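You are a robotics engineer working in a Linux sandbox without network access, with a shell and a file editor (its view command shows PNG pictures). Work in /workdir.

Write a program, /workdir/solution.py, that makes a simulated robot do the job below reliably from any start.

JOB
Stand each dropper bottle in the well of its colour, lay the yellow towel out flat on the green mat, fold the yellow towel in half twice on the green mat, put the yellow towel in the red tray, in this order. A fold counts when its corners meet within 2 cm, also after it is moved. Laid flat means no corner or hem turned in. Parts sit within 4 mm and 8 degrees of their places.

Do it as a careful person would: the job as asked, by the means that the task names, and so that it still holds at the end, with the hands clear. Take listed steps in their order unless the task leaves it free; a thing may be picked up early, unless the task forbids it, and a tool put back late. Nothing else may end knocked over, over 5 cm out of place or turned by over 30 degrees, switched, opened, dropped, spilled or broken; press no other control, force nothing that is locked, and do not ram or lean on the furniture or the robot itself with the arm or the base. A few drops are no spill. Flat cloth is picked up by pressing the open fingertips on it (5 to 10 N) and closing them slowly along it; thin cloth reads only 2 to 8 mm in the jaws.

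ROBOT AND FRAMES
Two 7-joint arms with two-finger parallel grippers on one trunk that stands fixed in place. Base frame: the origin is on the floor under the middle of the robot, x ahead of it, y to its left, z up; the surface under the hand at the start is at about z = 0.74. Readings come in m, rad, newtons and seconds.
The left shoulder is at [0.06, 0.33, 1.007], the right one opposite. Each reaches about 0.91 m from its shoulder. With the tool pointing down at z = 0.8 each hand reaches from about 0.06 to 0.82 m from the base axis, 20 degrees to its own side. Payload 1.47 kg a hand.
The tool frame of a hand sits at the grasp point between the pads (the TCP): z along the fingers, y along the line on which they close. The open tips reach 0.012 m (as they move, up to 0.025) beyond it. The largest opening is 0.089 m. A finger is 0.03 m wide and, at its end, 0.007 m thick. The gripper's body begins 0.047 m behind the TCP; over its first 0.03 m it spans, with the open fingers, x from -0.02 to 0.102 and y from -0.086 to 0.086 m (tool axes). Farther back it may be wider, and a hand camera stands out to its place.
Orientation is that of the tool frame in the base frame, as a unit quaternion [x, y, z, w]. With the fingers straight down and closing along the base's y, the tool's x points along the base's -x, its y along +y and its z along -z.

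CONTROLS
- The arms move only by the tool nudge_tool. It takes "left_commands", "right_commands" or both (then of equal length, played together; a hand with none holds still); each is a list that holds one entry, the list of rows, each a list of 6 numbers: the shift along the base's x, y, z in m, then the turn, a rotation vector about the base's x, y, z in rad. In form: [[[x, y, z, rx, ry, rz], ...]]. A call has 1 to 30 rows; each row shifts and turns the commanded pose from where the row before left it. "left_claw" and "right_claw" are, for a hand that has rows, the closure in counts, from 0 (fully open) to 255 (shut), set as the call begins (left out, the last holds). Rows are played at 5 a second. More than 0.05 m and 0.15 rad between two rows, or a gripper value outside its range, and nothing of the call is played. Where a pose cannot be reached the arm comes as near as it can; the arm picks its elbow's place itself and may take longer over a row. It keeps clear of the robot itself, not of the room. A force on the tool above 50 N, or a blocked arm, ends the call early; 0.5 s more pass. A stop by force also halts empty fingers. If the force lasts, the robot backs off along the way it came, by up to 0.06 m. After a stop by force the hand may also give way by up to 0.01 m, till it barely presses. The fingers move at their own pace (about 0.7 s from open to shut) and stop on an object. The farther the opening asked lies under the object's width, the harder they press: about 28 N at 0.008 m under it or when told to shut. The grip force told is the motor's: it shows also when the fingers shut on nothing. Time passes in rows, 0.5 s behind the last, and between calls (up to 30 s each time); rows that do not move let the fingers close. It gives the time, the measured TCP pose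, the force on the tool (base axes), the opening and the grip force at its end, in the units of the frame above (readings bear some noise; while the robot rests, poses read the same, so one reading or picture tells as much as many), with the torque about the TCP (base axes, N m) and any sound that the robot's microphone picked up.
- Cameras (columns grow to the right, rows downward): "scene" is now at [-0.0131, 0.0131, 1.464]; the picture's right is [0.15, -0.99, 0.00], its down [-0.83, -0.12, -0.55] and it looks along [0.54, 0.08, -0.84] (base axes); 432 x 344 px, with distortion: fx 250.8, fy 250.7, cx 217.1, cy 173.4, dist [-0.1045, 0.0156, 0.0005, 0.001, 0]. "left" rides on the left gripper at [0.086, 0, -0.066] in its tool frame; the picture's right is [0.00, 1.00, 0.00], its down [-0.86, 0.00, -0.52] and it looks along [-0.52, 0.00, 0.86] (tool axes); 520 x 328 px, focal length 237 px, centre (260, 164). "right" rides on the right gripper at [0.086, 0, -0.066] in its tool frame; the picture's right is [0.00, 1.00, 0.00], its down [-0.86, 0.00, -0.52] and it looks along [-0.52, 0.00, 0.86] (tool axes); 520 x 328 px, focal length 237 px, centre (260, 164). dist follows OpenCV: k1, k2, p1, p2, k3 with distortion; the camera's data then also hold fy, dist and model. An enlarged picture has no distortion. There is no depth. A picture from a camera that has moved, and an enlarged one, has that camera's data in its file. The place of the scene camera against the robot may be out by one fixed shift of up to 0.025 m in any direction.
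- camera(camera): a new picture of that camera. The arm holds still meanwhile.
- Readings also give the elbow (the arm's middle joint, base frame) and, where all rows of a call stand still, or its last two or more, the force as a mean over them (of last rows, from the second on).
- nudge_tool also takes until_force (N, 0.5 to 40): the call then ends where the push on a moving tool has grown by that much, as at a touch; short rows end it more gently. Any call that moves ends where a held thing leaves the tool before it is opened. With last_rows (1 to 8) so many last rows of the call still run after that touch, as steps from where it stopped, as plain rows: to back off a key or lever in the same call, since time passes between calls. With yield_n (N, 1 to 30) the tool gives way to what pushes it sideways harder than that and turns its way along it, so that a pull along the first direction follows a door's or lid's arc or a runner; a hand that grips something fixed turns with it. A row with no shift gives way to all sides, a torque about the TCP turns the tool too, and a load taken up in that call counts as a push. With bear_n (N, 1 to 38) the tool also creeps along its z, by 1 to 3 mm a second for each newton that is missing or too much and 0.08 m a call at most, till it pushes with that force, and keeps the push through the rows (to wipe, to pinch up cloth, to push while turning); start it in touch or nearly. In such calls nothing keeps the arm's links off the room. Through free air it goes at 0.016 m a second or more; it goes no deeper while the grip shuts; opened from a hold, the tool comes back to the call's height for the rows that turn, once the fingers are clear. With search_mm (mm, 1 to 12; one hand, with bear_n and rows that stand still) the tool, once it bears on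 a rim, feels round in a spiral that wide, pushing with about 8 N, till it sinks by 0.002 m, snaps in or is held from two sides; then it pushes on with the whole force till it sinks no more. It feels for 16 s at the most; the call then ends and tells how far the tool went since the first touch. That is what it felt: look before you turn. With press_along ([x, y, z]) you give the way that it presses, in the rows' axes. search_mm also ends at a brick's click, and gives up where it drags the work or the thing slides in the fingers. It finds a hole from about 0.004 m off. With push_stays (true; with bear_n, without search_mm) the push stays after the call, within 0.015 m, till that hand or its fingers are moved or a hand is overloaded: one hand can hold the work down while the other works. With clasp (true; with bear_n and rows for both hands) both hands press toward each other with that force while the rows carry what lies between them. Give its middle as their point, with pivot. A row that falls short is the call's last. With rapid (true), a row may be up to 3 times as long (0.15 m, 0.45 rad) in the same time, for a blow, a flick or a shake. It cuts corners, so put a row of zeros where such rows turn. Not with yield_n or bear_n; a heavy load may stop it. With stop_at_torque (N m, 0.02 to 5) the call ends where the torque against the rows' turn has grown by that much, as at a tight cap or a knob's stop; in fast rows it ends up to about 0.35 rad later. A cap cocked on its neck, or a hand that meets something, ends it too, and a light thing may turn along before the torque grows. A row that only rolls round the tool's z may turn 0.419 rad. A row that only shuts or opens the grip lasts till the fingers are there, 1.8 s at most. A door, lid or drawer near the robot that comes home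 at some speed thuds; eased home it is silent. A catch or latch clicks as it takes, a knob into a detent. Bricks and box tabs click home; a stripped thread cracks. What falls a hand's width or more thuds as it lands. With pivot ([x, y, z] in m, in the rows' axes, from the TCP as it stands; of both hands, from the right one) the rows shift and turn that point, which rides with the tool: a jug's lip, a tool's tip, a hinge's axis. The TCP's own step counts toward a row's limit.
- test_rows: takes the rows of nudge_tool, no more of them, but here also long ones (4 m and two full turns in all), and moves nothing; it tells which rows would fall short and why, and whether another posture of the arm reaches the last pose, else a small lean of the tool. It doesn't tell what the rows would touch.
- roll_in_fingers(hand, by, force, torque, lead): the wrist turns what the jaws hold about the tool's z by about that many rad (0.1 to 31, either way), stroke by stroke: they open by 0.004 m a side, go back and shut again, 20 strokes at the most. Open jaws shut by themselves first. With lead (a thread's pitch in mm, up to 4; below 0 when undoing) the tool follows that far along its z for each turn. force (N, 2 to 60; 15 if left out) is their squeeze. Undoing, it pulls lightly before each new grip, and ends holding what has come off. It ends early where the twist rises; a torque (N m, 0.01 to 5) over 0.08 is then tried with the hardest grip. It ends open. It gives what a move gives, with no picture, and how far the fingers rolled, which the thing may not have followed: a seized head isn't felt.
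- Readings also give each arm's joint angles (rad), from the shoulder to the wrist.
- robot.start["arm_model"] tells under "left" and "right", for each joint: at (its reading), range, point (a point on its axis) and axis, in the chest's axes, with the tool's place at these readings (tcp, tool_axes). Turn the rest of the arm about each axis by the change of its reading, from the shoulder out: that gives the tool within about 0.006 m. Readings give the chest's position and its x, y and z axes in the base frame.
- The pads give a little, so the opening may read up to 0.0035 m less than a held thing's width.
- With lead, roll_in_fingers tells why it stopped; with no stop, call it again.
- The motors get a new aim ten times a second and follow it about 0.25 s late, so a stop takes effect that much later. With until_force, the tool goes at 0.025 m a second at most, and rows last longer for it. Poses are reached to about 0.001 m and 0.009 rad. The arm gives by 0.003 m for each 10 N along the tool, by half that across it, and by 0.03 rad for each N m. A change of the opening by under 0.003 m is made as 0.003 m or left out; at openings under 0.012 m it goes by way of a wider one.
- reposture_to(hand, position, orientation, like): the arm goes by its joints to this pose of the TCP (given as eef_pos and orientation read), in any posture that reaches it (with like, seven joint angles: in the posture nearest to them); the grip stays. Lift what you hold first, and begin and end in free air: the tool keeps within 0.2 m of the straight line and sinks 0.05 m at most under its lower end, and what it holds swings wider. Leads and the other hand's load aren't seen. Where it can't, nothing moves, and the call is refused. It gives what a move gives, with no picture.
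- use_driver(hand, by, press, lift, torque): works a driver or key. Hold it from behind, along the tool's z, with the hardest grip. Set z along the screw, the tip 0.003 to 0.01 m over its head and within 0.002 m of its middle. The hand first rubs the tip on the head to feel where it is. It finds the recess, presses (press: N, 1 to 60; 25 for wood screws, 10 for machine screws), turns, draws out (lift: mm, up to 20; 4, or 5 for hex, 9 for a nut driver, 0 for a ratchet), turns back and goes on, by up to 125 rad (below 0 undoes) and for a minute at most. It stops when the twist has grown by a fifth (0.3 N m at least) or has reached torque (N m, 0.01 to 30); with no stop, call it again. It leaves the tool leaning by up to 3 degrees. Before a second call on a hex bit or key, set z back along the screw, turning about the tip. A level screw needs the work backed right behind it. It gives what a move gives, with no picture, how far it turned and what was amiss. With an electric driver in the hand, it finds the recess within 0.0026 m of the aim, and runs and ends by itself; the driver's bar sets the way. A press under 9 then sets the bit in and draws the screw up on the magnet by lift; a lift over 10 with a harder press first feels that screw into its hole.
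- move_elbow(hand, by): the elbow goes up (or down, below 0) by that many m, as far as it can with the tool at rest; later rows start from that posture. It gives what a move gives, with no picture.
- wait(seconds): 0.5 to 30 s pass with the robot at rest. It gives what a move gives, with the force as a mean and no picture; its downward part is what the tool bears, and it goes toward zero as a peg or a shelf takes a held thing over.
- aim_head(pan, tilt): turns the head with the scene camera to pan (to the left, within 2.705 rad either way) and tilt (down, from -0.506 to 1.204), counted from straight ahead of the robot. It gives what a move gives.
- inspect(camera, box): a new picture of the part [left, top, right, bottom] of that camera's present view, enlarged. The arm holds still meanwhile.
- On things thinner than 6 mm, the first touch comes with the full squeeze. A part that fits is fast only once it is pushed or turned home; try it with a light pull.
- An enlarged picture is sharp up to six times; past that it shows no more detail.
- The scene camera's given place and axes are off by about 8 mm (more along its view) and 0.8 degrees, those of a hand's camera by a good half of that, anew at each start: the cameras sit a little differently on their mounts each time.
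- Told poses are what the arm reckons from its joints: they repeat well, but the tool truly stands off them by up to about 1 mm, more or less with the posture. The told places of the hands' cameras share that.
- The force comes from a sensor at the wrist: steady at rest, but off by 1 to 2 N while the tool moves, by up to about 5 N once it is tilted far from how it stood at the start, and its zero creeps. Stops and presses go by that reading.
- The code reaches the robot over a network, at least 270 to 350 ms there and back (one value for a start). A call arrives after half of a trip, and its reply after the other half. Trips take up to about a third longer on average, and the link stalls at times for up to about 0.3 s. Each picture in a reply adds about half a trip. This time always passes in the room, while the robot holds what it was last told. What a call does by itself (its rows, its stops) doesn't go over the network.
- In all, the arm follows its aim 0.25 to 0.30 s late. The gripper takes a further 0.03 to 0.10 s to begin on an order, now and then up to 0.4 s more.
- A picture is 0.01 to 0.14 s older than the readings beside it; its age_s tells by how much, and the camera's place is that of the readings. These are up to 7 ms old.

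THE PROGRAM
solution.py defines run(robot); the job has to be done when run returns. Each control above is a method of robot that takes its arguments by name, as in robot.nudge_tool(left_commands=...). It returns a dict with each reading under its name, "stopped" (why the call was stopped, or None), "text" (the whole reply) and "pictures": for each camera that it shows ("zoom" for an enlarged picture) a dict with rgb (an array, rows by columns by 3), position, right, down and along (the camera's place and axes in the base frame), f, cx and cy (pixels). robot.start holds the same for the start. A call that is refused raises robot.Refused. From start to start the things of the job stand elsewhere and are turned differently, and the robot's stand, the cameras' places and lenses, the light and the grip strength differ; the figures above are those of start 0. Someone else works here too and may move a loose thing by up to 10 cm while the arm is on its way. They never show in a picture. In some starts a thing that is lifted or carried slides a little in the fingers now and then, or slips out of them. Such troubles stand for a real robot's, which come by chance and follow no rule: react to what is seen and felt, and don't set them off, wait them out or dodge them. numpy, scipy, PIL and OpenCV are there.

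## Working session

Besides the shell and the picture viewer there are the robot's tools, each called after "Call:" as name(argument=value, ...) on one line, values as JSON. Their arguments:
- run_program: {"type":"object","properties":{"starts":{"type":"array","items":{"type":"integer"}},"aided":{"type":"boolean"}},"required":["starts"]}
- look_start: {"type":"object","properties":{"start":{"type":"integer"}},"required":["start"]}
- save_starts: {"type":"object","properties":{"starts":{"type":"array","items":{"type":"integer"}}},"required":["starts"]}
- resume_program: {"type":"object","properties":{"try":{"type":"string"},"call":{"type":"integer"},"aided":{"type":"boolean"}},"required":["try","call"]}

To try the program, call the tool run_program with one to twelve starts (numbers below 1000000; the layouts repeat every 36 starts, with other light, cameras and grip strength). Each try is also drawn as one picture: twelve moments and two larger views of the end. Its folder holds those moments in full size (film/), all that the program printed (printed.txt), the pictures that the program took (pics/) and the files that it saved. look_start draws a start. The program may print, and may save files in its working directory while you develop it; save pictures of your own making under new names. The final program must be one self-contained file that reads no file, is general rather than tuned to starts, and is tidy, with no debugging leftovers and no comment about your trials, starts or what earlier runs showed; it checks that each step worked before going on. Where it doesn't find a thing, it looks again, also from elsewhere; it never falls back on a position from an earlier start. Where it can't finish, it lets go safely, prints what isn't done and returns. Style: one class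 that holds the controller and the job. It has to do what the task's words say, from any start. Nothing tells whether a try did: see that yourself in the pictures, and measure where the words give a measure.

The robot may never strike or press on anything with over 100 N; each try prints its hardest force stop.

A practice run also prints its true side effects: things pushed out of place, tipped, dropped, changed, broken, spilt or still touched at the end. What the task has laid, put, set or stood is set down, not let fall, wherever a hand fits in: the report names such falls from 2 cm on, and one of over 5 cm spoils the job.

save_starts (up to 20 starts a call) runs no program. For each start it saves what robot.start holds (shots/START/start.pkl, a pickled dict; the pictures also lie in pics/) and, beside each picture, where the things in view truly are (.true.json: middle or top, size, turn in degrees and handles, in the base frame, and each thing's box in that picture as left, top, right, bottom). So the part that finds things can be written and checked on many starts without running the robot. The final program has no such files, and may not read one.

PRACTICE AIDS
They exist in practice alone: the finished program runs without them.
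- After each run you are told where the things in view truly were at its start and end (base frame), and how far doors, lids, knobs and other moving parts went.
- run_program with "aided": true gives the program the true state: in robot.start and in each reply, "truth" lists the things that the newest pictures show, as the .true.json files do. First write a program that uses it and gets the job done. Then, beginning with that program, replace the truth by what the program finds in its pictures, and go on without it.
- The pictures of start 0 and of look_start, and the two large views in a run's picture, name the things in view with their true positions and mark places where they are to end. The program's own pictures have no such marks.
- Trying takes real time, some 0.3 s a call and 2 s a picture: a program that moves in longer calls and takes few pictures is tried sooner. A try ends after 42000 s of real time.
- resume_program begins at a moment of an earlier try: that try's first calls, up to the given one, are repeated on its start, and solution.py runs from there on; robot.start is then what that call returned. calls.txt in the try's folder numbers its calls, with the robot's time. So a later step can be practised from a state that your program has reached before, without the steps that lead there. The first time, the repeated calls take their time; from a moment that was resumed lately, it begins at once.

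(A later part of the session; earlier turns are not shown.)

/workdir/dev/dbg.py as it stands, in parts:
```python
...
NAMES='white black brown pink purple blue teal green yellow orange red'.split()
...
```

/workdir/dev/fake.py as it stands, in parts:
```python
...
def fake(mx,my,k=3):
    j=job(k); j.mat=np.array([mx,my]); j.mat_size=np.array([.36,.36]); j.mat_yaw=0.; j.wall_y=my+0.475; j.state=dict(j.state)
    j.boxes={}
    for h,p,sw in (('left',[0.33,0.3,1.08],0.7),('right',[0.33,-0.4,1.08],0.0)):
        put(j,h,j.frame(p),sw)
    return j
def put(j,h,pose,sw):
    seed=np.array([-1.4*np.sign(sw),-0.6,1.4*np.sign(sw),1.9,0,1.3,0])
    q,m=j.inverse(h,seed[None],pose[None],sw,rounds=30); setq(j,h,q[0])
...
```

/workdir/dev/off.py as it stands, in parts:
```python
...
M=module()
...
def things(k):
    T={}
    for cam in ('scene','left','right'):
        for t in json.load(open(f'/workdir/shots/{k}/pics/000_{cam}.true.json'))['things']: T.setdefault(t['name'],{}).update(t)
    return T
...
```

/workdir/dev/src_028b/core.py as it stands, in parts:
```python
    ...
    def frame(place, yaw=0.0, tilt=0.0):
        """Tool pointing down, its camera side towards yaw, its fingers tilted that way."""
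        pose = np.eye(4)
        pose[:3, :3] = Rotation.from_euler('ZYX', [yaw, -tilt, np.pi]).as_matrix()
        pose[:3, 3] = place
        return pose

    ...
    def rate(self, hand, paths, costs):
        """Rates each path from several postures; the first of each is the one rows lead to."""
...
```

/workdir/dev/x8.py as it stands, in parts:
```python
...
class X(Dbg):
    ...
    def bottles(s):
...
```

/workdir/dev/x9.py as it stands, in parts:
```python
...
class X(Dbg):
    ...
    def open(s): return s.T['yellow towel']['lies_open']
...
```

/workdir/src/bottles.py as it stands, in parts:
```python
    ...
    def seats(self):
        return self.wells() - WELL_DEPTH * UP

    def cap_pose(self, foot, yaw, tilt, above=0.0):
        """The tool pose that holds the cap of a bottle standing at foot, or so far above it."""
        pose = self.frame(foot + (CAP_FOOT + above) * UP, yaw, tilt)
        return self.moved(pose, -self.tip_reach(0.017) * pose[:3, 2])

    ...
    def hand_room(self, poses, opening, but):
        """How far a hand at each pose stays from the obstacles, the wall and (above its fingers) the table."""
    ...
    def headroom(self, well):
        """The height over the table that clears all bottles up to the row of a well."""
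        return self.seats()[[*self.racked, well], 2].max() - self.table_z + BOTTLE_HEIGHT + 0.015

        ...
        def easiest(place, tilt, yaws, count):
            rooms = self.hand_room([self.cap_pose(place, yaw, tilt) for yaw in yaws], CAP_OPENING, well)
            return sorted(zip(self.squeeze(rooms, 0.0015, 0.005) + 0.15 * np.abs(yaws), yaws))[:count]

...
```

```bash
cd /workdir; sed -n 1,330p src/bottles.py
```

```text
    # ------------------------------------------- seeing the stand and bottles

    def wells(self, stand=None, yaw=None):
        """The middles of the rings round the wells."""
        stand, yaw = (self.stand, self.stand_yaw) if stand is None else (stand, yaw)
        return Rotation.from_rotvec(yaw * UP).apply(WELLS) + stand

    def ring_map(self, picture, points):
        """How well a plain ring is centred on each point of a level raster of 1 mm, and its colour."""
        tones = self.sample(picture, points, 'tones')
        radii = np.hypot(*np.mgrid[-22:23, -22:23])

        def mean(image, inner, outer):
            band = np.float32((radii >= inner) & (radii <= outer))
            return cv2.filter2D(np.nan_to_num(image), -1, band / band.sum())

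        ring = mean(tones, 14.5, 18)
        blotchy = np.sqrt(np.maximum((mean(tones ** 2, 14.5, 18) - ring ** 2).sum(-1), 0))
        contrast = np.minimum(*(np.linalg.norm(ring - mean(tones, *band), axis=-1) for band in ((9, 12), (20, 22))))
        return np.maximum(contrast - blotchy, 0) / (contrast + 0.05), ring

    def spot_stand(self, pictures, least):
        """Finds the stand roughly by its pattern of rings, of which so many must show at least."""
        centre, maps = self.mat + [0.1, 0.25], np.zeros((len(WELLS), 300, 300), np.float32)
        for picture, height in product(pictures, set(WELLS[:, 2])):
            rings, tones = self.ring_map(picture, self.grid(centre, 0.2995, 0.001, self.table_z + height))
            for well in np.flatnonzero(WELLS[:, 2] == height):
                unlike = 0 if self.well_colours is None else np.linalg.norm(tones - self.tones(self.well_colours[well]), axis=-1)
                maps[well] += cv2.dilate(rings / (1 + (unlike / 0.3) ** 4), np.ones((3, 3)))[::2, ::2]
        best, found = least * len(pictures), None
        for yaw in np.radians(np.arange(-180, 180, 2)):
            shifts = np.round(self.wells(np.zeros(3), yaw)[:, :2] / 0.002).astype(int)
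            total = sum(np.roll(rings, -shift, (0, 1)) for rings, shift in zip(maps, shifts))
            if total.max() > best:
                best, cell = total.max(), np.array(np.unravel_index(total.argmax(), total.shape))
                found = np.array([*(centre - 0.2995 + 0.002 * cell), self.table_z]), yaw
        if found:
            self.stand, self.stand_yaw = found
        return bool(found)

    def ring_fit(self, picture, centres, gap):
        """For sets of ring middles, the contrast across the rings' outer edges."""
        radial = np.c_[self.towards(np.arange(32) * np.pi / 16).T, np.zeros(32)]
        inner, outer = (self.sample(picture, centres[..., None, :] + (RING_RADIUS + by) * radial, 'tones')
                        for by in (-gap, gap))
        return np.nan_to_num(np.sqrt(np.linalg.norm(inner - outer, axis=-1))).mean((-1, -2))

    def fit_stand(self, pictures):
        """Makes the stand's rough place exact."""
        def misfit(values, gap):
            centres = self.wells([*values[:2], self.table_z], 10 * values[2])
            return -sum(self.ring_fit(picture, centres, gap) for picture in pictures)

        values = np.r_[self.stand[:2], self.stand_yaw / 10]
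        for gap in (0.003, 0.0015, 0.0007):
            simplex = values + np.r_[np.zeros((1, 3)), gap * np.eye(3)]
            values = minimize(misfit, values, (gap,), 'Nelder-Mead', options=dict(initial_simplex=simplex, xatol=2e-5)).x
        self.stand, self.stand_yaw = np.array([*values[:2], self.table_z]), 10 * values[2]

    def ring_colours(self, pictures):
        """The colours that the pictures show on the rings; NaN where they show none."""
        bands = self.wells()[:, None] + 0.0163 * np.c_[self.towards(np.arange(32) * np.pi / 16).T, np.zeros(32)]
        colours = np.hstack([self.sample(picture, bands) for picture in pictures])
        return np.ma.median(np.ma.masked_invalid(colours), 1).filled(np.nan)

    def at_stand(self, points, margin):
        return (self.beyond(points, self.stand, self.stand_yaw, STAND_HALF) < margin).all(-1)

    def on_bottles(self, picture, feet, axis, spots, out=0.0):
        """Spots (height, radius, angle) on bottles with these feet and this axis, moved outwards by out."""
        sight = self.eye(picture)[:3, 3] - feet
        front = self.unit(sight - np.outer(sight @ axis, axis))[:, None]
        heights, radii, angles = np.reshape(spots, (-1, 3)).T[..., None]
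        radial = np.cos(angles) * front + np.sin(angles) * np.cross(axis, front)
        return feet[:, None] + (heights - 0.7 * out * (heights == 0)) * axis + (radii + out) * radial

    def bottle_fit(self, picture, feet, axis=UP):
        """For each of the feet and each well, how clearly a bottle's shape stands out there in that well's colour.

        The faintest side counts less for a standing bottle, whose foot mirrors the table.
        """
        skin, around = (self.sample(picture, self.on_bottles(picture, feet, axis, spots, out), 'tones')
                        for spots, out in ((BOTTLE_SKIN, 0.0), (BOTTLE_OUTLINE, 0.003)))
        colours = np.median(skin, 1)
        within, without = (np.linalg.norm(tones - colours[:, None], axis=-1).reshape(len(feet), 4, -1)
                           for tones in (skin, around))
        within = within.mean(2, keepdims=True)
        sides = np.nan_to_num((without - within) / (without + within + 0.15)).mean(2)
        shape = sides.mean(1) + (0.5 - 0.3 * axis[2]) * (sides.min(1) - sides.mean(1))
        return np.nan_to_num(np.maximum(shape, 0)[:, None] / (1 + (self.mismatch(colours) / 0.38) ** 4))

    def edge_fit(self, picture, feet, axis, spots, gap=0.0005):
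        """The contrast across the outline of a bottle at each of the feet."""
        inner, outer = (self.sample(picture, self.on_bottles(picture, feet, axis, spots, out), 'tones')
                        for out in (-gap, gap))
        return np.nan_to_num(np.sqrt(np.linalg.norm(inner - outer, axis=-1))).mean(1)

    def mismatch(self, colours):
        """How unlike bottles' colours are to that of each well; their flanks get other light than a ring."""
        return np.min([cdist(colours, self.tones(gain * np.array([1, 0.97, 0.88]) * (self.well_colours - 11)))
                       + 0.2 * abs(gain - 0.9) for gain in np.linspace(0.65, 1.25, 9)], 0)

    def ground(self, places):
        return np.where(self.on_mat(places), self.mat_z, self.table_z)

    def bottles_at(self, places, axis):
        """The feet of bottles that stand (axis up) or lie with their middles over places."""
        feet = places - BOTTLE_HEIGHT / 2 * axis
        feet[..., 2] = self.ground(places) + BOTTLE_RADIUS * (1 - axis[2])
        return feet

    def level_axes(self, angles):
        return np.c_[self.towards(np.asarray(angles)).T, np.zeros(len(angles))]

    def spot_bottles(self, fits, places, axes, wells):
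        """Notes where the bottles stand or lie, given fits by axis, place and well; True if all are beyond doubt."""
        for place, lying in self.refuted:
            fits[np.ix_(axes[:, 2] != lying, np.linalg.norm((places - place)[:, :2], axis=1) < 0.025)] *= 0.5
        self.feet, self.fallen, sure = {}, {}, 0
        while fits.max() > 0.08:
            i, j, k = np.unravel_index(fits.argmax(), fits.shape)
            sure += fits.max() > 0.17
            foot = self.bottles_at(places[j], axes[i])
            if axes[i, 2]:
                self.feet[wells[k]] = foot
            else:
                self.fallen[wells[k]] = foot, axes[i]
            for along in (-0.025, 0.0, 0.025):
                fits[:, np.linalg.norm((places - places[j] - along * axes[i])[:, :2], axis=1) < 0.023] = 0
            fits[..., k] = 0
        return sure == len(wells)

    def unlike_rings(self, pictures):
        """For each ring, how far its colour in the pictures is from that of its well."""
        return np.linalg.norm(self.tones(self.ring_colours(pictures)) - self.tones(self.well_colours), axis=1)

    def check_stand(self):
        """Looks closely at the stand, and reads its wells' colours the first time; False if it is not there."""
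        pictures = []
        for yaws, tilts in (((0, 0.4), (SIGHT, 0.55, 0.8)), ((1.0, 0.6, 1.4), (0.7, 0.9, 0.5))):
            if self.look_at('left', self.stand + 0.04 * UP, 0.25, yaws, tilts):
                pictures.append(self.enlarge('left', self.stand + 1.6 * (self.wells() - self.stand)))
        if not pictures or (self.well_colours is None and not self.spot_stand(pictures, 4.5)):
            return False
        self.fit_stand(pictures)
        if self.well_colours is None:
            self.well_colours = self.ring_colours(pictures)
        return np.median(self.unlike_rings(pictures)) < 0.25

    def survey_stand(self):
        """Finds the stand, also where it has been moved."""
        if self.stand is not None and self.check_stand():
            return True
        return any(self.look_at('left', [*(self.mat + offset), self.table_z], 0.34, (0, 0.4), (SIGHT, 0.55, 0.8))
                   and self.spot_stand([self.shoot('left')], 1.5) and self.check_stand()
                   for offset in ((0.1, 0.25), (-0.1, 0.25), (0.25, 0.15), (0.0, 0.0)))

    def bottle_views(self):
        """Pictures of the table from place after place, first of the corner in which the bottles belong."""
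        side = (1.4, 1.1, 0.8), (0.8, 0.6, 1.0)
        near = (0.3, 0.0, 0.7), (0.8, 0.6, 1.0)
        over = (0, 0.4), (SIGHT, 0.1, 0.55)
        for offset, distance, aims in (
                ((-0.06, 0.3), 0.36, side), ((-0.08, 0.28), 0.33, near), ((0.08, 0.37), 0.3, near),
                ((-0.1, 0.3), 0.34, over), ((0.06, 0.38), 0.32, side), ((-0.18, 0.3), 0.3, side),
                ((0.15, 0.4), 0.3, over), ((0.0, 0.05), 0.36, near), ((0.0, 0.05), 0.36, side),
                ((0.28, 0.25), 0.34, over), ((0.25, 0.3), 0.34, side), ((0.25, 0.0), 0.36, near)):
            if self.look_at('left', [*(self.mat + offset), self.table_z + 0.03], distance, *aims):
                yield self.shoot('left')

    def survey_bottles(self, wells, fallen_too):
        """Looks for the bottles of these wells, from more and more places while some are missing."""
        axes = np.r_[[UP], self.level_axes(np.arange(16 * fallen_too) * np.pi / 8)]
        places = self.grid(self.mat + [0.08, 0.15], 0.33, 0.0035, self.table_z).reshape(-1, 3)
        places = places[~self.at_stand(places, 0.008) & (places[:, 1] < self.wall_y - 0.008) & (places[:, 0] > self.front_x)]
        fits, sightings = np.zeros((len(axes), len(places), len(wells))), np.full((len(places), 1), 0.7)
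        for count, picture in enumerate(self.bottle_views(), 1):
            seen = np.flatnonzero(self.in_sight(picture, places) & self.in_sight(picture, places + 0.05 * UP))
            sightings[seen] += 1
            for (k, axis), part in product(enumerate(axes), np.array_split(seen, 8)):
                fits[k, part] += self.bottle_fit(picture, self.bottles_at(places[part], axis), axis)[:, wells]
            if count > 3 and self.spot_bottles(fits / sightings, places, axes, wells):
                return

    # ---------------------------------------------------- handling the bottles

    def seats(self):
        return self.wells() - WELL_DEPTH * UP

    def cap_pose(self, foot, yaw, tilt, above=0.0):
        """The tool pose that holds the cap of a bottle standing at foot, or so far above it."""
        pose = self.frame(foot + (CAP_FOOT + above) * UP, yaw, tilt)
        return self.moved(pose, -self.tip_reach(0.017) * pose[:3, 2])

    def obstacles(self, but):
        """Balls (x, y, z, radius) that fill the stand and all bottles but that of one well."""
        standing = {**self.feet, **{well: self.seats()[well] for well in self.racked}}
        bottles = {**self.fallen, **{well: (foot, UP) for well, foot in standing.items()}}
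        balls = [[*(foot + height * axis), radius] for well, (foot, axis) in bottles.items() if well != but
                 for height, radius in BOTTLE_BALLS]
        stand = Rotation.from_rotvec(self.stand_yaw * UP).apply(STAND_BALLS[:, :3]) + self.stand
        return np.vstack([*balls, np.c_[stand, STAND_BALLS[:, 3]]])

    def hand_boxes(self, opening):
        """Boxes round a hand, finger tip first: their least and greatest x, y, z in the tool frame, for y > 0."""
        y, z = opening / 2, self.tip_reach(opening)
        return np.array([
            [(-0.015, y, z - 0.012), (0.015, y + 0.007, z)], [(-0.015, y, z - 0.03), (0.015, y + 0.014, z - 0.012)],
            [(-0.015, y, z - 0.048), (0.015, y + 0.018, z - 0.03)], [(-0.018, y, -0.04), (0.018, y + 0.035, z - 0.048)],
            [(-0.02, 0, -0.08), (0.02, 0.06 + 0.6 * y, -0.04)], [(-0.028, 0, -0.13), (0.028, 0.053, -0.07)],
            [(-0.06, 0, -0.125), (0, 0.025, -0.08)], [(0, 0, -0.1), (0.106, 0.022, -0.058)],
            [(-0.04, 0, -0.25), (0.04, 0.04, -0.13)]])

    def hand_room(self, poses, opening, but):
        """How far a hand at each pose stays from the obstacles, the wall and (above its fingers) the table."""
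        poses, boxes, balls = np.array(poses), self.hand_boxes(opening), self.obstacles(but)
        local = (balls[:, :3] - poses[:, None, :3, 3]) @ poses[:, :3, :3]
        local[..., 1] = np.abs(local[..., 1])
        rooms = [(np.linalg.norm(local - np.clip(local, *box), axis=-1) - balls[:, 3]).min(1) for box in boxes]
        corners = np.array([(x, side * y, z, 1) for box in boxes for x, y, z in product(*box.T) for side in (-1, 1)])
        _, y, z, _ = (poses @ corners.T).transpose(1, 0, 2)
        return np.min([*rooms, self.wall_y - y.max(1), z[:, 48:].min(1) - self.mat_z], 0)

    def headroom(self, well):
        """The height over the table that clears all bottles up to the row of a well."""
        return self.seats()[[*self.racked, well], 2].max() - self.table_z + BOTTLE_HEIGHT + 0.015

    def bottle_plan(self, well):
        """Plans to lift a bottle by its cap and to lower it into its well."""
        foot, seat, height = self.feet[well], self.seats()[well], self.headroom(well)

        def easiest(place, tilt, yaws, count):
            rooms = self.hand_room([self.cap_pose(place, yaw, tilt) for yaw in yaws], CAP_OPENING, well)
            return sorted(zip(self.squeeze(rooms, 0.0015, 0.005) + 0.15 * np.abs(yaws), yaws))[:count]

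        for tilts, spacing, count in (((0.0, 0.25, 0.5), 30, 7), ((-0.45, -0.2, 0.12, 0.38, 0.6), 20, 18)):
            paths, costs = [], []
            for tilt in tilts:
                for (pick_cost, pick), (drop_cost, drop) in product(
                        easiest(foot, tilt, np.radians(np.arange(-180, 180, spacing)), count),
                        easiest(seat, tilt, np.radians([0, 40, -40, 80, -80]), count // 3)):
                    paths.append([self.cap_pose(foot, pick, tilt, height - 0.04), self.cap_pose(foot, pick, tilt),
                                  self.cap_pose(foot, pick, tilt, height),
                                  self.cap_pose(seat, drop, tilt, height - seat[2] + self.table_z),
                                  self.cap_pose(seat, drop, tilt)])
                    costs.append(pick_cost + drop_cost + 1.5 * abs(tilt))
            plan = self.plan({'left': (paths, costs)})
            if plan:
                return plan
        return None

    def is_bottle(self, well, fits):
        """Whether the best of these fits is good enough for the bottle of a well, and not rather another's."""
        best = fits[fits[:, well].argmax()]
        return best[well] > max(0.2, 0.8 * np.delete(best, list(self.racked)).max())

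    def aim_at_bottle(self, well):
        """The exact foot of a bottle below the hand; None if it is no longer there."""
        foot = self.feet[well]
        picture = self.enlarge('left', foot + np.array(list(product((-0.036, 0.036), (-0.036, 0.036), (0, 0.08)))))
        feet = self.bottles_at(self.grid(foot, 0.018, 0.001, 0).reshape(-1, 3), UP)
        fits = self.bottle_fit(picture, feet)
        if not self.is_bottle(well, fits):
            return None
        spots = np.r_[BOTTLE_TOP, BOTTLE_FLANKS]
        foot = feet[np.argmax(fits[:, well] + 2 * self.edge_fit(picture, feet, UP, spots, 0.001))]
        feet = self.grid(foot, 0.002, 0.0001, foot[2]).reshape(-1, 3)
        return feet[self.edge_fit(picture, feet, UP, spots, 0.0004).argmax()]

    def holds_bottle(self):
        return self.width('left') > 0.012 and self.held is not None and self.state['left_grip_force'] > 5

    def held_foot(self):
        return self.pose('left')[:3, :3] @ self.held + self.pose('left')[:3, 3]

    def aim_at_well(self, well, reach):
        """Corrects the stand's place from a picture of a well, and gives the picture; None if the stand has moved."""
        ring = self.wells()[well]
        picture = self.enlarge('left', np.array(list(product((-0.05, 0.05), (-0.05, 0.05), (0,)))) + [[ring], [self.held_foot()]])
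        shifts = self.grid([0, 0], reach, reach / 20, 0).reshape(-1, 1, 3)
        near = np.linalg.norm(self.wells() - ring, axis=1) < 0.06
        fit = self.ring_fit(picture, self.wells()[near] + shifts, reach / 8) + self.ring_fit(picture, ring + shifts, reach / 8)
        shift, unlike = shifts[fit.argmax(), 0], np.sort(self.unlike_rings([picture])[near])[0]
        if fit.max() < 1.4 * np.median(fit) or np.linalg.norm(shift) > 0.003 or not unlike < 0.45:
            return None
        self.stand = self.stand + shift
        return picture

    def sink(self, depth, speed):
        """Lowers the left hand gently; True if what it holds touches on the way."""
        self.shift(['left'], -depth * UP, speed=speed, until_force=3)
        return bool(self.state['stopped'])

    def insert(self, well):
        """Lowers the held bottle to the floor of its well, feeling round for it if it meets the rim."""
        self.shift(['left'], self.wells()[well] + 0.008 * UP - self.held_foot(), speed=0.15, settle=1)
        picture = self.aim_at_well(well, 0.004)
        if picture is None:
            return False
        across = self.pose('left')[:3, 1]
        ahead, offsets = np.cross(across, UP), np.linspace(-0.0025, 0.0025, 26)
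        self.held[1] += offsets[self.edge_fit(picture, self.held_foot() + offsets[:, None] * across, UP, BOTTLE_FLANKS).argmax()]
        ring = self.wells()[well]
        for probe in PROBES:
            x, y = self.bias + probe
            over = self.moved(self.pose('left'), ring + x * ahead + y * across - self.held_foot())
            self.move({'left': [self.moved(over, 0.008 * UP)]}, speed=0.05)
            if not self.sink(0.014, 0.012) and not self.sink(WELL_DEPTH - 0.009, 0.025):
                self.sink(0.012, 0.008)
            if not self.holds_bottle():
                return False
            if self.held_foot()[2] < ring[2] - 0.5 * WELL_DEPTH:
                self.bias = np.clip(self.bias + 0.6 * probe, -0.002, 0.002)
                return True
            self.shift(['left'], (ring[2] + 0.008 - self.held_foot()[2]) * UP, speed=0.05)
        return False

    def release_bottle(self, well):
        """Opens the fingers and lifts them clear of all bottles."""
        self.stay(['left'], opening=min(self.width('left') + 0.015, JAW_SPAN))
        self.held = None
        rise = max(self.table_z + self.headroom(well) + 0.039 - self.pose('left')[2, 3], 0.03)
        self.leave({'left': [self.moved(self.pose('left'), rise * UP)]})

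    def free_spots(self):
        """Places on the mat where a bottle can be set down."""
        others = [*self.feet.values(), *(foot + 0.04 * axis for foot, axis in self.fallen.values())]
        spots = [np.array([*(self.mat + [x, y]), self.mat_z]) for y in (0.06, -0.02) for x in (-0.09, 0.0, 0.09)]
        return [spot for spot in spots if all(np.linalg.norm(other - spot) > 0.08 for other in others)] or spots
```

```bash
cd /workdir; sed -n 331,560p src/bottles.py; cat dev/b9.py dev/bl.py
```

```text
    def set_bottle_down(self, well):
        """Stands the held bottle on a free spot of the mat, to take it anew."""
        self.shift(['left'], (self.table_z + self.headroom(well) - self.held_foot()[2]) * UP, speed=0.1)
        pose, foot = self.pose('left'), self.held_foot()
        for spot in sorted(self.free_spots(), key=lambda spot: abs(spot[0] - 0.55)):
            path = [self.moved(pose, spot - foot + height * UP) for height in (foot[2] - spot[2], 0.015)]
            if self.follow('left', self.joints('left')[None], np.array([[pose, *path]]))[1][0] < 0.002:
                self.move({'left': path}, speed=0.15)
                break
        self.sink(self.held_foot()[2] - self.table_z + 0.01, 0.012)
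        self.release_bottle(well)

    def rack_bottle(self, well, plan):
        """Takes a bottle to its well; False if that fails on the way."""
        if not self.enter(plan, CAP_OPENING):
            return False
        path, foot = plan['left']['path'], self.aim_at_bottle(well)
        if foot is not None:
            grip, lifted = (self.moved(pose, foot - self.feet[well]) for pose in path[1:3])
            if self.move({'left': [self.moved(grip, 0.03 * UP), grip]}, speed=0.1, settle=1):
                self.stay(['left'], opening=0.01)
                self.held = (foot - self.pose('left')[:3, 3]) @ self.pose('left')[:3, :3] * [1, 0, 1]
        if not self.holds_bottle():
            self.refuted.append((self.feet[well], False))
            return False
        del self.feet[well]
        if (self.move({'left': [lifted, path[3]]}, speed=0.2, settle=1) and self.holds_bottle()
                and self.aim_at_well(well, 0.006) and self.insert(well)):
            self.racked.add(well)
            self.release_bottle(well)
            return True
        if self.holds_bottle():
            self.set_bottle_down(well)
        return False

    def aim_at_fallen(self, well):
        """The exact foot and axis of a lying bottle, seen from above; None if it is not there."""
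        foot, axis = self.fallen[well]
        middle = foot + BOTTLE_HEIGHT / 2 * axis
        if not self.look_at('left', middle, 0.26, (0, 0.6, 1.2), (SIGHT, 0.55, 0.1, 0.8)):
            return None
        picture = self.enlarge('left', middle + np.array(list(product((-0.065, 0.065), (-0.065, 0.065), (0,)))))
        for reach, turns in ((0.026, np.arange(48) * np.pi / 24), (0.004, np.linspace(-0.12, 0.12, 13))):
            places, found = self.grid(middle, reach, reach / 16, 0).reshape(-1, 3), []
            for turned in self.level_axes(self.heading(axis) + turns):
                feet = self.bottles_at(places, turned)
                fits = self.bottle_fit(picture, feet, turned)
                score = np.sqrt(fits[:, well]) * self.edge_fit(picture, feet, turned, BOTTLE_PROFILE, reach / 30 + 0.0005) ** 2
                k = score.argmax()
                found.append((score[k], fits[[k]], places[k], feet[k], turned))
            _, fits, middle, foot, axis = max(found, key=lambda entry: entry[0])
        return (foot, axis) if self.is_bottle(well, fits) else None

    def low_pose(self, place, yaw, tilt, opening, roll=0.0):
        """The tool pose whose finger tips all but touch the table at a place."""
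        pose = self.frame([*place[:2], self.ground(place) + 0.0015], yaw, tilt)
        pose = self.moved(pose, turn=roll * pose[:3, 0])
        return self.moved(pose, np.abs(pose[2, :2]) @ [0.015, 0.007] * UP - self.tip_reach(opening) * pose[:3, 2])

    def side_grips(self, well, aims, by_ends):
        """The roomiest grips (cost, pose, opening) on a lying bottle, by its flanks or its ends, out of some aims."""
        foot, axis = self.fallen[well]
        if by_ends:
            width, opening = BOTTLE_HEIGHT, JAW_SPAN
            places = [(foot + width / 2 * axis + aside * np.cross(axis, UP), 60 * abs(aside))
                      for aside in (0, 0.004, -0.004, 0.008, -0.008)]
        else:
            width, opening = 2 * BOTTLE_RADIUS, 0.04
            places = [(foot + along * axis, 30 * abs(along - 0.026)) for along in (0.026, 0.036, 0.016, 0.008)]
        costs, poses = zip(*((cost + abs(tilt) + 3 * abs(np.sin(2 * turn)),
                              self.low_pose(place, self.heading(-axis) + turn, tilt, width))
                             for (place, cost), (turn, tilt) in product(places, aims)))
        costs += self.squeeze(self.hand_room(poses, opening, well), 0.001, 0.005)
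        return [(costs[k], poses[k], opening) for k in np.argsort(costs)[:30] if costs[k] < 25]

    def fallen_plan(self, well):
        """Plans to stand a lying bottle on the mat, or else to lay it there for a better grip."""
        foot, axis = self.fallen[well]
        tilts = (0, 0.2, -0.2, 0.35, -0.35, 0.45, -0.45, 0.6, -0.6, 0.8, 1.0)
        for upright, by_ends, aims in (
                (True, False, [(0.0, 0.9), (np.pi, -0.6)]),
                (False, False, list(product(np.radians([0, 15, -15, 180, 165, -165]), tilts))),
                (False, True, list(product(np.radians([90, -90]), tilts[:-2])))):
            options, costs = [], []
            yaws = np.radians(np.arange(-180, 180, 45) if upright else (180, 135, -135))
            for (cost, grip, opening), spot, yaw in product(self.side_grips(well, aims, by_ends), self.free_spots()[:3], yaws):
                swing = (Rotation.from_rotvec((yaw - self.heading(axis)) * UP)
                         * Rotation.from_rotvec(upright * np.pi / 2 * np.cross(axis, UP)))
                new_axis = UP if upright else self.level_axes([yaw])[0]
                rest = self.bottles_at(spot, new_axis)
                down = self.moved(grip, turn=swing.as_rotvec(), to=rest + swing.apply(grip[:3, 3] - foot))
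                options.append(([self.moved(grip, 0.15 * UP), grip, self.moved(grip, 0.15 * UP),
                                 self.moved(down, 0.15 * UP), down], opening, rest, new_axis))
                costs.append(cost + 0.3 * np.cos(yaw) + 3 * abs(spot[0] - 0.55))
            plan = options and self.plan({'left': ([option[0] for option in options], costs)})
            if plan:
                return plan, *options[plan['left']['index']]
        return None

    def push_plan(self, well):
        """Plans to push a lying bottle a little way with the shut fingers, best towards the open table."""
        foot, axis = self.fallen[well]
        middle = foot + BOTTLE_HEIGHT / 2 * axis
        goal = np.array([self.mat[0] - 0.08, np.clip(middle[1], self.mat[1] + 0.05, self.mat[1] + 0.3), middle[2]])
        aims = product(np.radians(np.arange(-180, 180, 30)), (-0.3, 0, 0.3, 0.6, 0.9), (0, 0.3, -0.3, 0.5, -0.5, 0.65, -0.65))
        hands = np.array([self.low_pose(middle, yaw, tilt, 0, roll) for yaw, tilt, roll in aims])
        paths, costs = [], []
        for way in (*self.level_axes(self.stand_yaw + np.arange(4) * np.pi / 2), axis, -axis):
            ahead = middle + (0.045 + 0.026 * abs(way @ axis)) * way
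            if self.at_stand(ahead, 0) or ahead[1] > self.wall_y or ahead[0] < self.front_x + 0.05:
                continue
            runs = np.linspace(-0.03, 0.06, 4) - BOTTLE_RADIUS - 0.026 * abs(way @ axis)
            for aside in (0, 0.006, -0.006, 0.012, -0.012):
                shifts = runs[:, None] * way + aside * np.cross(way, UP)
                starts = hands.copy()
                starts[:, :3, 3] += shifts[0]
                for start in starts[self.hand_room(starts, 0, None) > 0.001]:
                    poses = [self.moved(start, shift - shifts[0]) for shift in shifts]
                    paths.append([self.moved(start, 0.15 * UP), start, poses[-1], self.moved(poses[-1], 0.15 * UP)])
                    costs.append(self.squeeze(self.hand_room(poses, 0, well).min(), 0.001, 0.006) + np.arccos(-start[2, 2])
                                 + 60 * abs(aside) + 4 * (1 - way @ self.unit(goal - middle)))
        best = [k for k in np.argsort(costs)[:200] if costs[k] < 25]
        return best and self.plan({'left': ([paths[k] for k in best], np.take(costs, best))})

    def push_bottle(self, well, plan):
        path, (foot, axis) = plan['left']['path'], self.fallen[well]
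        if not (self.enter(plan, 0) and self.move({'left': [self.moved(path[1], 0.03 * UP)]}, speed=0.1)):
            return False
        if not self.sink(0.03, 0.025):
            self.move({'left': path[2:3]}, speed=0.025, until_force=6)
            self.fallen[well] = foot + 0.06 * self.unit((path[2] - path[1])[:3, 3]), axis
        self.leave({'left': [self.moved(self.pose('left'), 0.15 * UP)]})
        return True

    def right_bottle(self, well):
        """Takes a fallen bottle to the mat, or pushes it nearer; False if that fails."""
        found, (foot, axis) = self.aim_at_fallen(well), self.fallen.pop(well)
        if not found:
            self.refuted.append((foot + BOTTLE_HEIGHT / 2 * axis, True))
            return False
        self.fallen[well] = found
        planned = self.fallen_plan(well)
        if not planned:
            plan = self.push_plan(well)
            return self.push_bottle(well, plan) if plan else bool(self.feet)
        plan, path, opening, rest, axis = planned
        del self.fallen[well]
        if not (self.enter(plan, opening) and self.move({'left': [self.moved(path[1], 0.035 * UP)]}, speed=0.1)):
            return False
        self.sink(0.035, 0.02)
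        self.stay(['left'], opening=opening - 0.025)
        self.held = (found[0] - path[1][:3, 3]) @ path[1][:3, :3]
        arrived = self.holds_bottle() and self.move({'left': [*path[2:4], self.moved(path[4], 0.012 * UP)]}, 0.15, 1)
        if self.holds_bottle():
            self.sink(self.pose('left')[2, 3] - path[4][2, 3] + 0.008, 0.012)
        self.release_bottle(well)
        if arrived and axis[2]:
            self.feet[well] = rest
        elif arrived:
            self.fallen[well] = rest, axis
        return arrived

    def turn_of(self, well):
        """Bottles between stand and wall go first, the wells on that side last: both keep room for the hand there."""
        x, y, _ = self.feet[well] - self.stand
        return WELLS[well] @ [0.6, 1, 0] - (x > -STAND_HALF[0] - 0.02 and y > 0)

    def next_bottle(self):
        """Takes up a fallen bottle or else racks a standing one; False if none is left or it fails."""
        handy = [well for well in self.fallen if self.fallen_plan(well) or self.push_plan(well)]
        for well in [] if handy else sorted(self.feet, key=self.turn_of):
            plan = self.bottle_plan(well)
            if plan:
                return self.rack_bottle(well, plan)
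        return bool(self.fallen) and self.right_bottle(min(handy or self.fallen))

    def feel_for_bottle(self, well):
        """Whether the fingers find the cap of a bottle that stands in a well."""
        grips = [self.cap_pose(self.seats()[well], yaw, tilt) for yaw, tilt in product((0, 0.7, -0.7), (0, 0.25, 0.5))]
        costs = self.squeeze(self.hand_room(grips, CAP_OPENING, well), 0.0015, 0.005)
        plan = self.plan({'left': ([[self.moved(grip, 0.09 * UP), grip] for grip in grips], costs)})
        if not (plan and self.enter(plan, CAP_OPENING) and self.shift(['left'], -0.05 * UP, speed=0.1)):
            return False
        if not self.sink(0.04, 0.025):
            self.stay(['left'], opening=0.01)
        found = 0.014 < self.width('left') < 0.02
        self.release_bottle(well)
        return found

    def filled_wells(self):
        """The wells over which the top of a bottle of their colour is seen."""
        pictures = []
        for yaws in ((0.0, 0.3), (1.0, 0.7, 1.3)):
            if self.look_at('left', self.stand + 0.08 * UP, 0.26, yaws, (0.45, SIGHT, 0.6, 0.8)):
                pictures.append(self.enlarge('left', self.stand + 1.7 * (self.wells() - self.stand) + [[0 * UP], [0.06 * UP]]))
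        filled = set()
        for (well, seat), picture in product(enumerate(self.seats()), pictures):
            feet = self.grid(seat, 0.004, 0.0005, seat[2]).reshape(-1, 3)
            fit = self.edge_fit(picture, feet, UP, BOTTLE_TOP)
            skin = self.sample(picture, self.on_bottles(picture, feet[[fit.argmax()]], UP, BOTTLE_SKIN[1:]), 'tones')
            if fit.max() > 1.3 * np.median(fit) and self.mismatch(np.median(skin, 1))[0, well] < 0.45:
                filled.add(well)
        return filled

    def rack_bottles(self):
        """Stands all bottles in their wells, looking anew whenever something fails."""
        wells = set(range(len(WELLS)))
        for attempt in range(16):
            if not self.survey_stand():
                return False
            if self.racked == wells:
                self.racked = self.filled_wells()
                self.racked |= set(filter(self.feel_for_bottle, wells - self.racked))
            if self.racked == wells:
                return True
            self.survey_bottles(sorted(wells - self.racked), attempt > 0)
            if not self.feet and not self.fallen:
                self.racked |= set(filter(self.feel_for_bottle, wells - self.racked))
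                self.refuted = []
            for _ in range(len(wells) + 6):
                if not self.next_bottle():
                    break
            self.held = None
            self.rise(['left'])
        return False
from fake import *
import time
for k in map(int,sys.argv[1:]):
    T=things(k); mx,my=T['green mat'].get('top',T['green mat'].get('centre'))[:2]
    j=fake(mx,my); j.stand=np.array([mx+.12,my+.275,.74]); j.stand_yaw=0.; j.front_x=mx-.228; j.wall_y=my+.474
    put(j,'left',j.frame([mx-.1,my+.25,1.0],0,0.3),0.7)
    j.feet={w:np.array([*T[n+' dropper bottle']['centre'][:2],.74]) for w,n in enumerate(NAMES) if n+' dropper bottle' in T}; out=f'{k} ({mx:.2f},{my:.3f}) n{len(j.feet)}:'; t=time.time()
    while j.feet:
        for w in sorted(j.feet,key=j.turn_of):
            p=j.bottle_plan(w)
            if p: break
            out+=f' [{NAMES[w]}]'
        else: out+=' STUCK'; break
        o=p['left']; tilt=np.arcsin(o['path'][1][2,0])
        if o['cost']>4 or tilt<-.1 or j.turn_of(w)<-.5: out+=f" {NAMES[w]}{'*' if j.turn_of(w)<-.5 else ''}:{o['cost']:.1f}/{tilt:.2f}"
        tr,_=j.follow('left',o['posture'][None],o['path'][None]); setq(j,'left',j.inverse('left',tr[:,-1],j.moved(o['path'][-1],0.08*M.UP)[None],rounds=6)[0][0])
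        del j.feet[w]; j.racked.add(w)
    print(out,f'{time.time()-t:.0f}s',flush=True)
from off import *
B=pickle.load(open('/tmp/bench.pkl','rb'))
J=job(3)
def setup(b):
    j=J; j.mount=b['mount']; j.mat=b['mat']; j.mat_size=np.array([.36,.36]); j.mat_yaw=0.; j.stand=b['stand']; j.stand_yaw=b['yaw']; j.well_colours=b['wc']
    j.wall_y=j.mat[1]+.474; j.front_x=j.mat[0]-.228; j.refuted=[]
    P=[dict(p,tones=j.tones(p['rgb'])) for p in b['pictures']]
    T={w:t for w,t in b['truth'].items() if t and (t.get('tilt',0)>20 or not j.at_stand(np.array(t['centre']),0))}
    j.racked=[w for w in range(11) if w not in T]
    return j,P,{w:t for w,t in T.items() if t['centre'][0]>j.front_x}
```

```bash
cd /workdir/dev; cat fake.py; cat > b10.py <<'E'
from fake import *
for k in map(int,sys.argv[1:]):
    T=things(k); mx,my=T['green mat'].get('top',T['green mat'].get('centre'))[:2]
    j=fake(mx,my); j.stand=np.array([mx+.12,my+.275,.74]); j.stand_yaw=0.; j.front_x=mx-.228; j.wall_y=my+.474
    put(j,'left',j.frame([mx-.1,my+.25,1.0],0,0.3),0.7)
    j.feet={w:np.array([*T[n+' dropper bottle']['centre'][:2],.74]) for w,n in enumerate(NAMES) if n+' dropper bottle' in T}
    print(k,mx,my,{NAMES[w]:np.round((f-j.stand)[:2],3).tolist() for w,f in j.feet.items()})
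    for w in (0,):
      for tilt in (-.45,-.2,0,.25,.5):
        yaws=np.radians(np.arange(-180,180,20))
        r=j.hand_room([j.cap_pose(j.feet[w],y,tilt) for y in yaws],M.CAP_OPENING,w)
        print(tilt,np.round(r*1000).astype(int).tolist())
E
python3 b10.py 4 33
```

```text
from off import *
import time
def fake(mx,my,k=3):
    j=job(k); j.mat=np.array([mx,my]); j.mat_size=np.array([.36,.36]); j.mat_yaw=0.; j.wall_y=my+0.475; j.state=dict(j.state)
    j.boxes={}
    for h,p,sw in (('left',[0.33,0.3,1.08],0.7),('right',[0.33,-0.4,1.08],0.0)):
        put(j,h,j.frame(p),sw)
    return j
def put(j,h,pose,sw):
    seed=np.array([-1.4*np.sign(sw),-0.6,1.4*np.sign(sw),1.9,0,1.3,0])
    q,m=j.inverse(h,seed[None],pose[None],sw,rounds=30); setq(j,h,q[0])
def setq(j,h,q):
    T=j.forward(h,q[None])[2][0]
    j.state[h+'_joint angles']=list(q); j.state[h+'_eef_pos']=list(T[:3,3]); j.state[h+'_orientation']=list(M.Rotation.from_matrix(T[:3,:3]).as_quat())
4 0.66 0.125 {'white': [-0.196, 0.157], 'black': [-0.29, -0.012], 'brown': [-0.142, 0.095], 'pink': [-0.312, -0.064], 'purple': [-0.302, 0.091], 'blue': [-0.192, 0.033], 'teal': [-0.22, 0.089], 'green': [-0.017, 0.132], 'yellow': [-0.222, -0.068], 'orange': [-0.1, -0.075], 'red': [-0.131, 0.022]}
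-0.45 [-28, -20, -5, 16, 10, 9, 16, -5, -20, -28, -49, -89, -113, -118, -118, -113, -89, -49]
-0.2 [-28, -26, -16, -3, 0, 0, -3, -16, -26, -28, -37, -58, -80, -89, -89, -80, -58, -37]
0 [-28, -30, -24, -22, -21, -21, -22, -24, -30, -28, -30, -43, -61, -66, -66, -61, -43, -30]
0.25 [-28, -39, -57, -70, -70, -70, -70, -57, -39, -28, -25, -28, -40, -43, -43, -40, -28, -25]
0.5 [-28, -53, -96, -123, -129, -129, -123, -96, -53, -28, -19, -9, -15, -14, -14, -15, -9, -19]
33 0.66 0.025 {'white': [-0.232, 0.156], 'black': [-0.149, 0.1], 'brown': [-0.299, 0.065], 'pink': [-0.043, 0.122], 'purple': [-0.154, -0.009], 'blue': [-0.295, -0.053], 'teal': [-0.328, -0.118], 'green': [-0.113, -0.075], 'yellow': [-0.106, 0.036], 'orange': [-0.225, 0.1], 'red': [-0.208, -0.026]}
-0.45 [-27, -19, -4, 14, 20, 25, 17, -4, -19, -27, -48, -88, -112, -117, -117, -112, -88, -48]
-0.2 [-27, -25, -15, -2, 1, 1, -2, -15, -25, -27, -36, -57, -79, -88, -88, -79, -57, -36]
0 [-27, -29, -23, -21, -20, -20, -21, -23, -29, -27, -29, -42, -60, -65, -65, -60, -42, -29]
0.25 [-27, -38, -56, -69, -69, -69, -69, -56, -38, -27, -24, -27, -39, -42, -42, -39, -27, -24]
0.5 [-27, -52, -95, -122, -128, -128, -122, -95, -52, -27, -18, -8, -14, -13, -13, -14, -8, -18]
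```

```bash
cd /workdir/dev; cat > b10.py <<'E'
from fake import *
for k in map(int,sys.argv[1:]):
    T=things(k); mx,my=T['green mat'].get('top',T['green mat'].get('centre'))[:2]
    j=fake(mx,my); j.stand=np.array([mx+.12,my+.275,.74]); j.stand_yaw=0.; j.front_x=mx-.228; j.wall_y=my+.474
    put(j,'left',j.frame([mx-.1,my+.25,1.0],0,0.3),0.7)
    j.feet={w:np.array([*T[n+' dropper bottle']['centre'][:2],.74]) for w,n in enumerate(NAMES) if n+' dropper bottle' in T}
    w=0; foot=j.feet[w]; seat=j.seats()[w]; h=j.headroom(w)
    for tilt in (-.45,-.3):
        for y in (-120,-100,-80,-60):
            r=j.rate('left',[[j.cap_pose(foot,np.radians(y),tilt,h-.04),j.cap_pose(foot,np.radians(y),tilt),j.cap_pose(foot,np.radians(y),tilt,h)]],[0.])
            print('pick',tilt,y,[round(o['cost'],1) for o in r[:3]])
        for y in (-160,-120,-80,-40,0):
            p=j.cap_pose(seat,np.radians(y),tilt)
            r=j.rate('left',[[j.cap_pose(seat,np.radians(y),tilt,h),p]],[0.])
            print('drop',tilt,y,[round(o['cost'],1) for o in r[:3]],j.hand_room([p],M.CAP_OPENING,w).round(3))
E
python3 b10.py 4 33
```

```text
pick -0.45 -120 [np.float64(0.5), np.float64(0.8), np.float64(30.9)]
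pick -0.45 -100 [np.float64(0.3), np.float64(0.3), np.float64(0.6)]
pick -0.45 -80 [np.float64(0.3), np.float64(0.3), np.float64(0.4)]
pick -0.45 -60 [np.float64(0.5), np.float64(0.5), np.float64(0.7)]
drop -0.45 -160 [np.float64(31.5), np.float64(31.5), np.float64(132.2)] [0.03]
drop -0.45 -120 [np.float64(0.1), np.float64(0.3), np.float64(0.3)] [0.022]
drop -0.45 -80 [np.float64(2.2), np.float64(2.4), np.float64(2.4)] [0.017]
drop -0.45 -40 [] [0.017]
drop -0.45 0 [] [0.022]
pick -0.3 -120 [np.float64(1.7), np.float64(2.0), np.float64(32.2)]
pick -0.3 -100 [np.float64(1.5), np.float64(1.5), np.float64(1.8)]
pick -0.3 -80 [np.float64(1.4), np.float64(1.5), np.float64(1.6)]
pick -0.3 -60 [np.float64(1.4), np.float64(1.5), np.float64(1.7)]
drop -0.3 -160 [np.float64(31.9), np.float64(31.9), np.float64(132.2)] [0.028]
drop -0.3 -120 [np.float64(0.3), np.float64(0.4), np.float64(0.4)] [0.024]
drop -0.3 -80 [np.float64(0.9), np.float64(1.0), np.float64(1.1)] [0.019]
drop -0.3 -40 [] [0.019]
drop -0.3 0 [] [0.023]
pick -0.45 -120 [np.float64(0.2), np.float64(0.3), np.float64(0.8)]
pick -0.45 -100 [np.float64(0.1), np.float64(0.3), np.float64(0.3)]
pick -0.45 -80 [np.float64(0.1), np.float64(0.3), np.float64(0.3)]
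pick -0.45 -60 [np.float64(0.2), np.float64(0.3), np.float64(0.3)]
drop -0.45 -160 [np.float64(0.7), np.float64(0.7), np.float64(1.0)] [0.03]
drop -0.45 -120 [np.float64(0.1), np.float64(0.2), np.float64(0.2)] [0.022]
drop -0.45 -80 [] [0.017]
drop -0.45 -40 [] [0.017]
drop -0.45 0 [] [0.022]
pick -0.3 -120 [np.float64(1.2), np.float64(1.3), np.float64(2.0)]
pick -0.3 -100 [np.float64(1.1), np.float64(1.3), np.float64(1.3)]
pick -0.3 -80 [np.float64(1.1), np.float64(1.3), np.float64(1.3)]
pick -0.3 -60 [np.float64(1.0), np.float64(1.2), np.float64(1.2)]
drop -0.3 -160 [np.float64(1.0), np.float64(1.0), np.float64(1.2)] [0.028]
drop -0.3 -120 [np.float64(0.2), np.float64(0.3), np.float64(0.3)] [0.024]
drop -0.3 -80 [np.float64(338.9), np.float64(340.2), np.float64(369.5)] [0.019]
drop -0.3 -40 [] [0.019]
drop -0.3 0 [] [0.023]
```

```bash
cd /workdir; python3 - <<'E'
p='src/bottles.py'; s=open(p).read()
s=s.replace("""        for tilts, spacing, count in (((0.0, 0.25, 0.5), 30, 7), ((-0.45, -0.2, 0.12, 0.38, 0.6), 20, 18)):""",
"""        for tilts, spacing, picks, drops in (((0.0, 0.25, 0.5), 30, 7, 2), ((-0.4, -0.2, 0.12, 0.38, 0.6), 20, 12, 7)):""")
s=s.replace("""np.radians(np.arange(-180, 180, spacing)), count),
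                        easiest(seat, tilt, np.radians([0, 40, -40, 80, -80]), count // 3)):""","""np.radians(np.arange(-180, 180, spacing)), picks),
                        easiest(seat, tilt, np.radians([0, 40, -40, 80, -80, -105, -130]), drops)):""")
open(p,'w').write(s)
E
python3 dev/build.py; cd dev; head -20 off.py; (timeout 550 python3 b9.py 4 33 0 & timeout 550 python3 b9.py 5 14 26; wait)
```

```text
"offline helpers"
import sys,pickle,types,numpy as np,cv2,glob,json,os
sys.path.insert(0,'/workdir/dev')
from tile import tile
def module():
    parts=[p for p in ('head','core','vision','survey','bottles','towel','fold','tail') if os.path.exists(f'/workdir/src/{p}.py')]
    m=types.ModuleType('sol'); exec(compile(''.join(open(f'/workdir/src/{p}.py').read() for p in parts),'sol','exec'),m.__dict__); return m
M=module()
def job(k=3):
    r=types.SimpleNamespace(start=pickle.load(open(f'/workdir/shots/{k}/start.pkl','rb')),Refused=Exception)
    r.camera=lambda camera: dict(r.start)
    return M.Job(r)
def things(k):
    T={}
    for cam in ('scene','left','right'):
        for t in json.load(open(f'/workdir/shots/{k}/pics/000_{cam}.true.json'))['things']: T.setdefault(t['name'],{}).update(t)
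    return T
def load(run,pat='*'):
    D=[pickle.load(open(f,'rb'))|{'file':f} for f in sorted(glob.glob(f'/workdir/runs/{run}/d*_{pat}.pkl'))]
    for d in D:
5 (0.41,0.025) n11: teal*:0.5/0.00 blue:1.7/-0.40 9s
4 (0.66,0.125) n11: green*:1.3/0.50 white:1.5/-0.40 9s
14 (0.41,0.025) n11: teal:1.2/-0.40 8s
33 (0.66,0.025) n11: pink*:0.8/0.25 white:1.4/-0.40 10s
26 (0.61,0.025) n11: black:1.3/-0.40 10s
0 (0.46,0.075) n11: teal*:0.5/0.00 white:1.3/-0.40 9s
```

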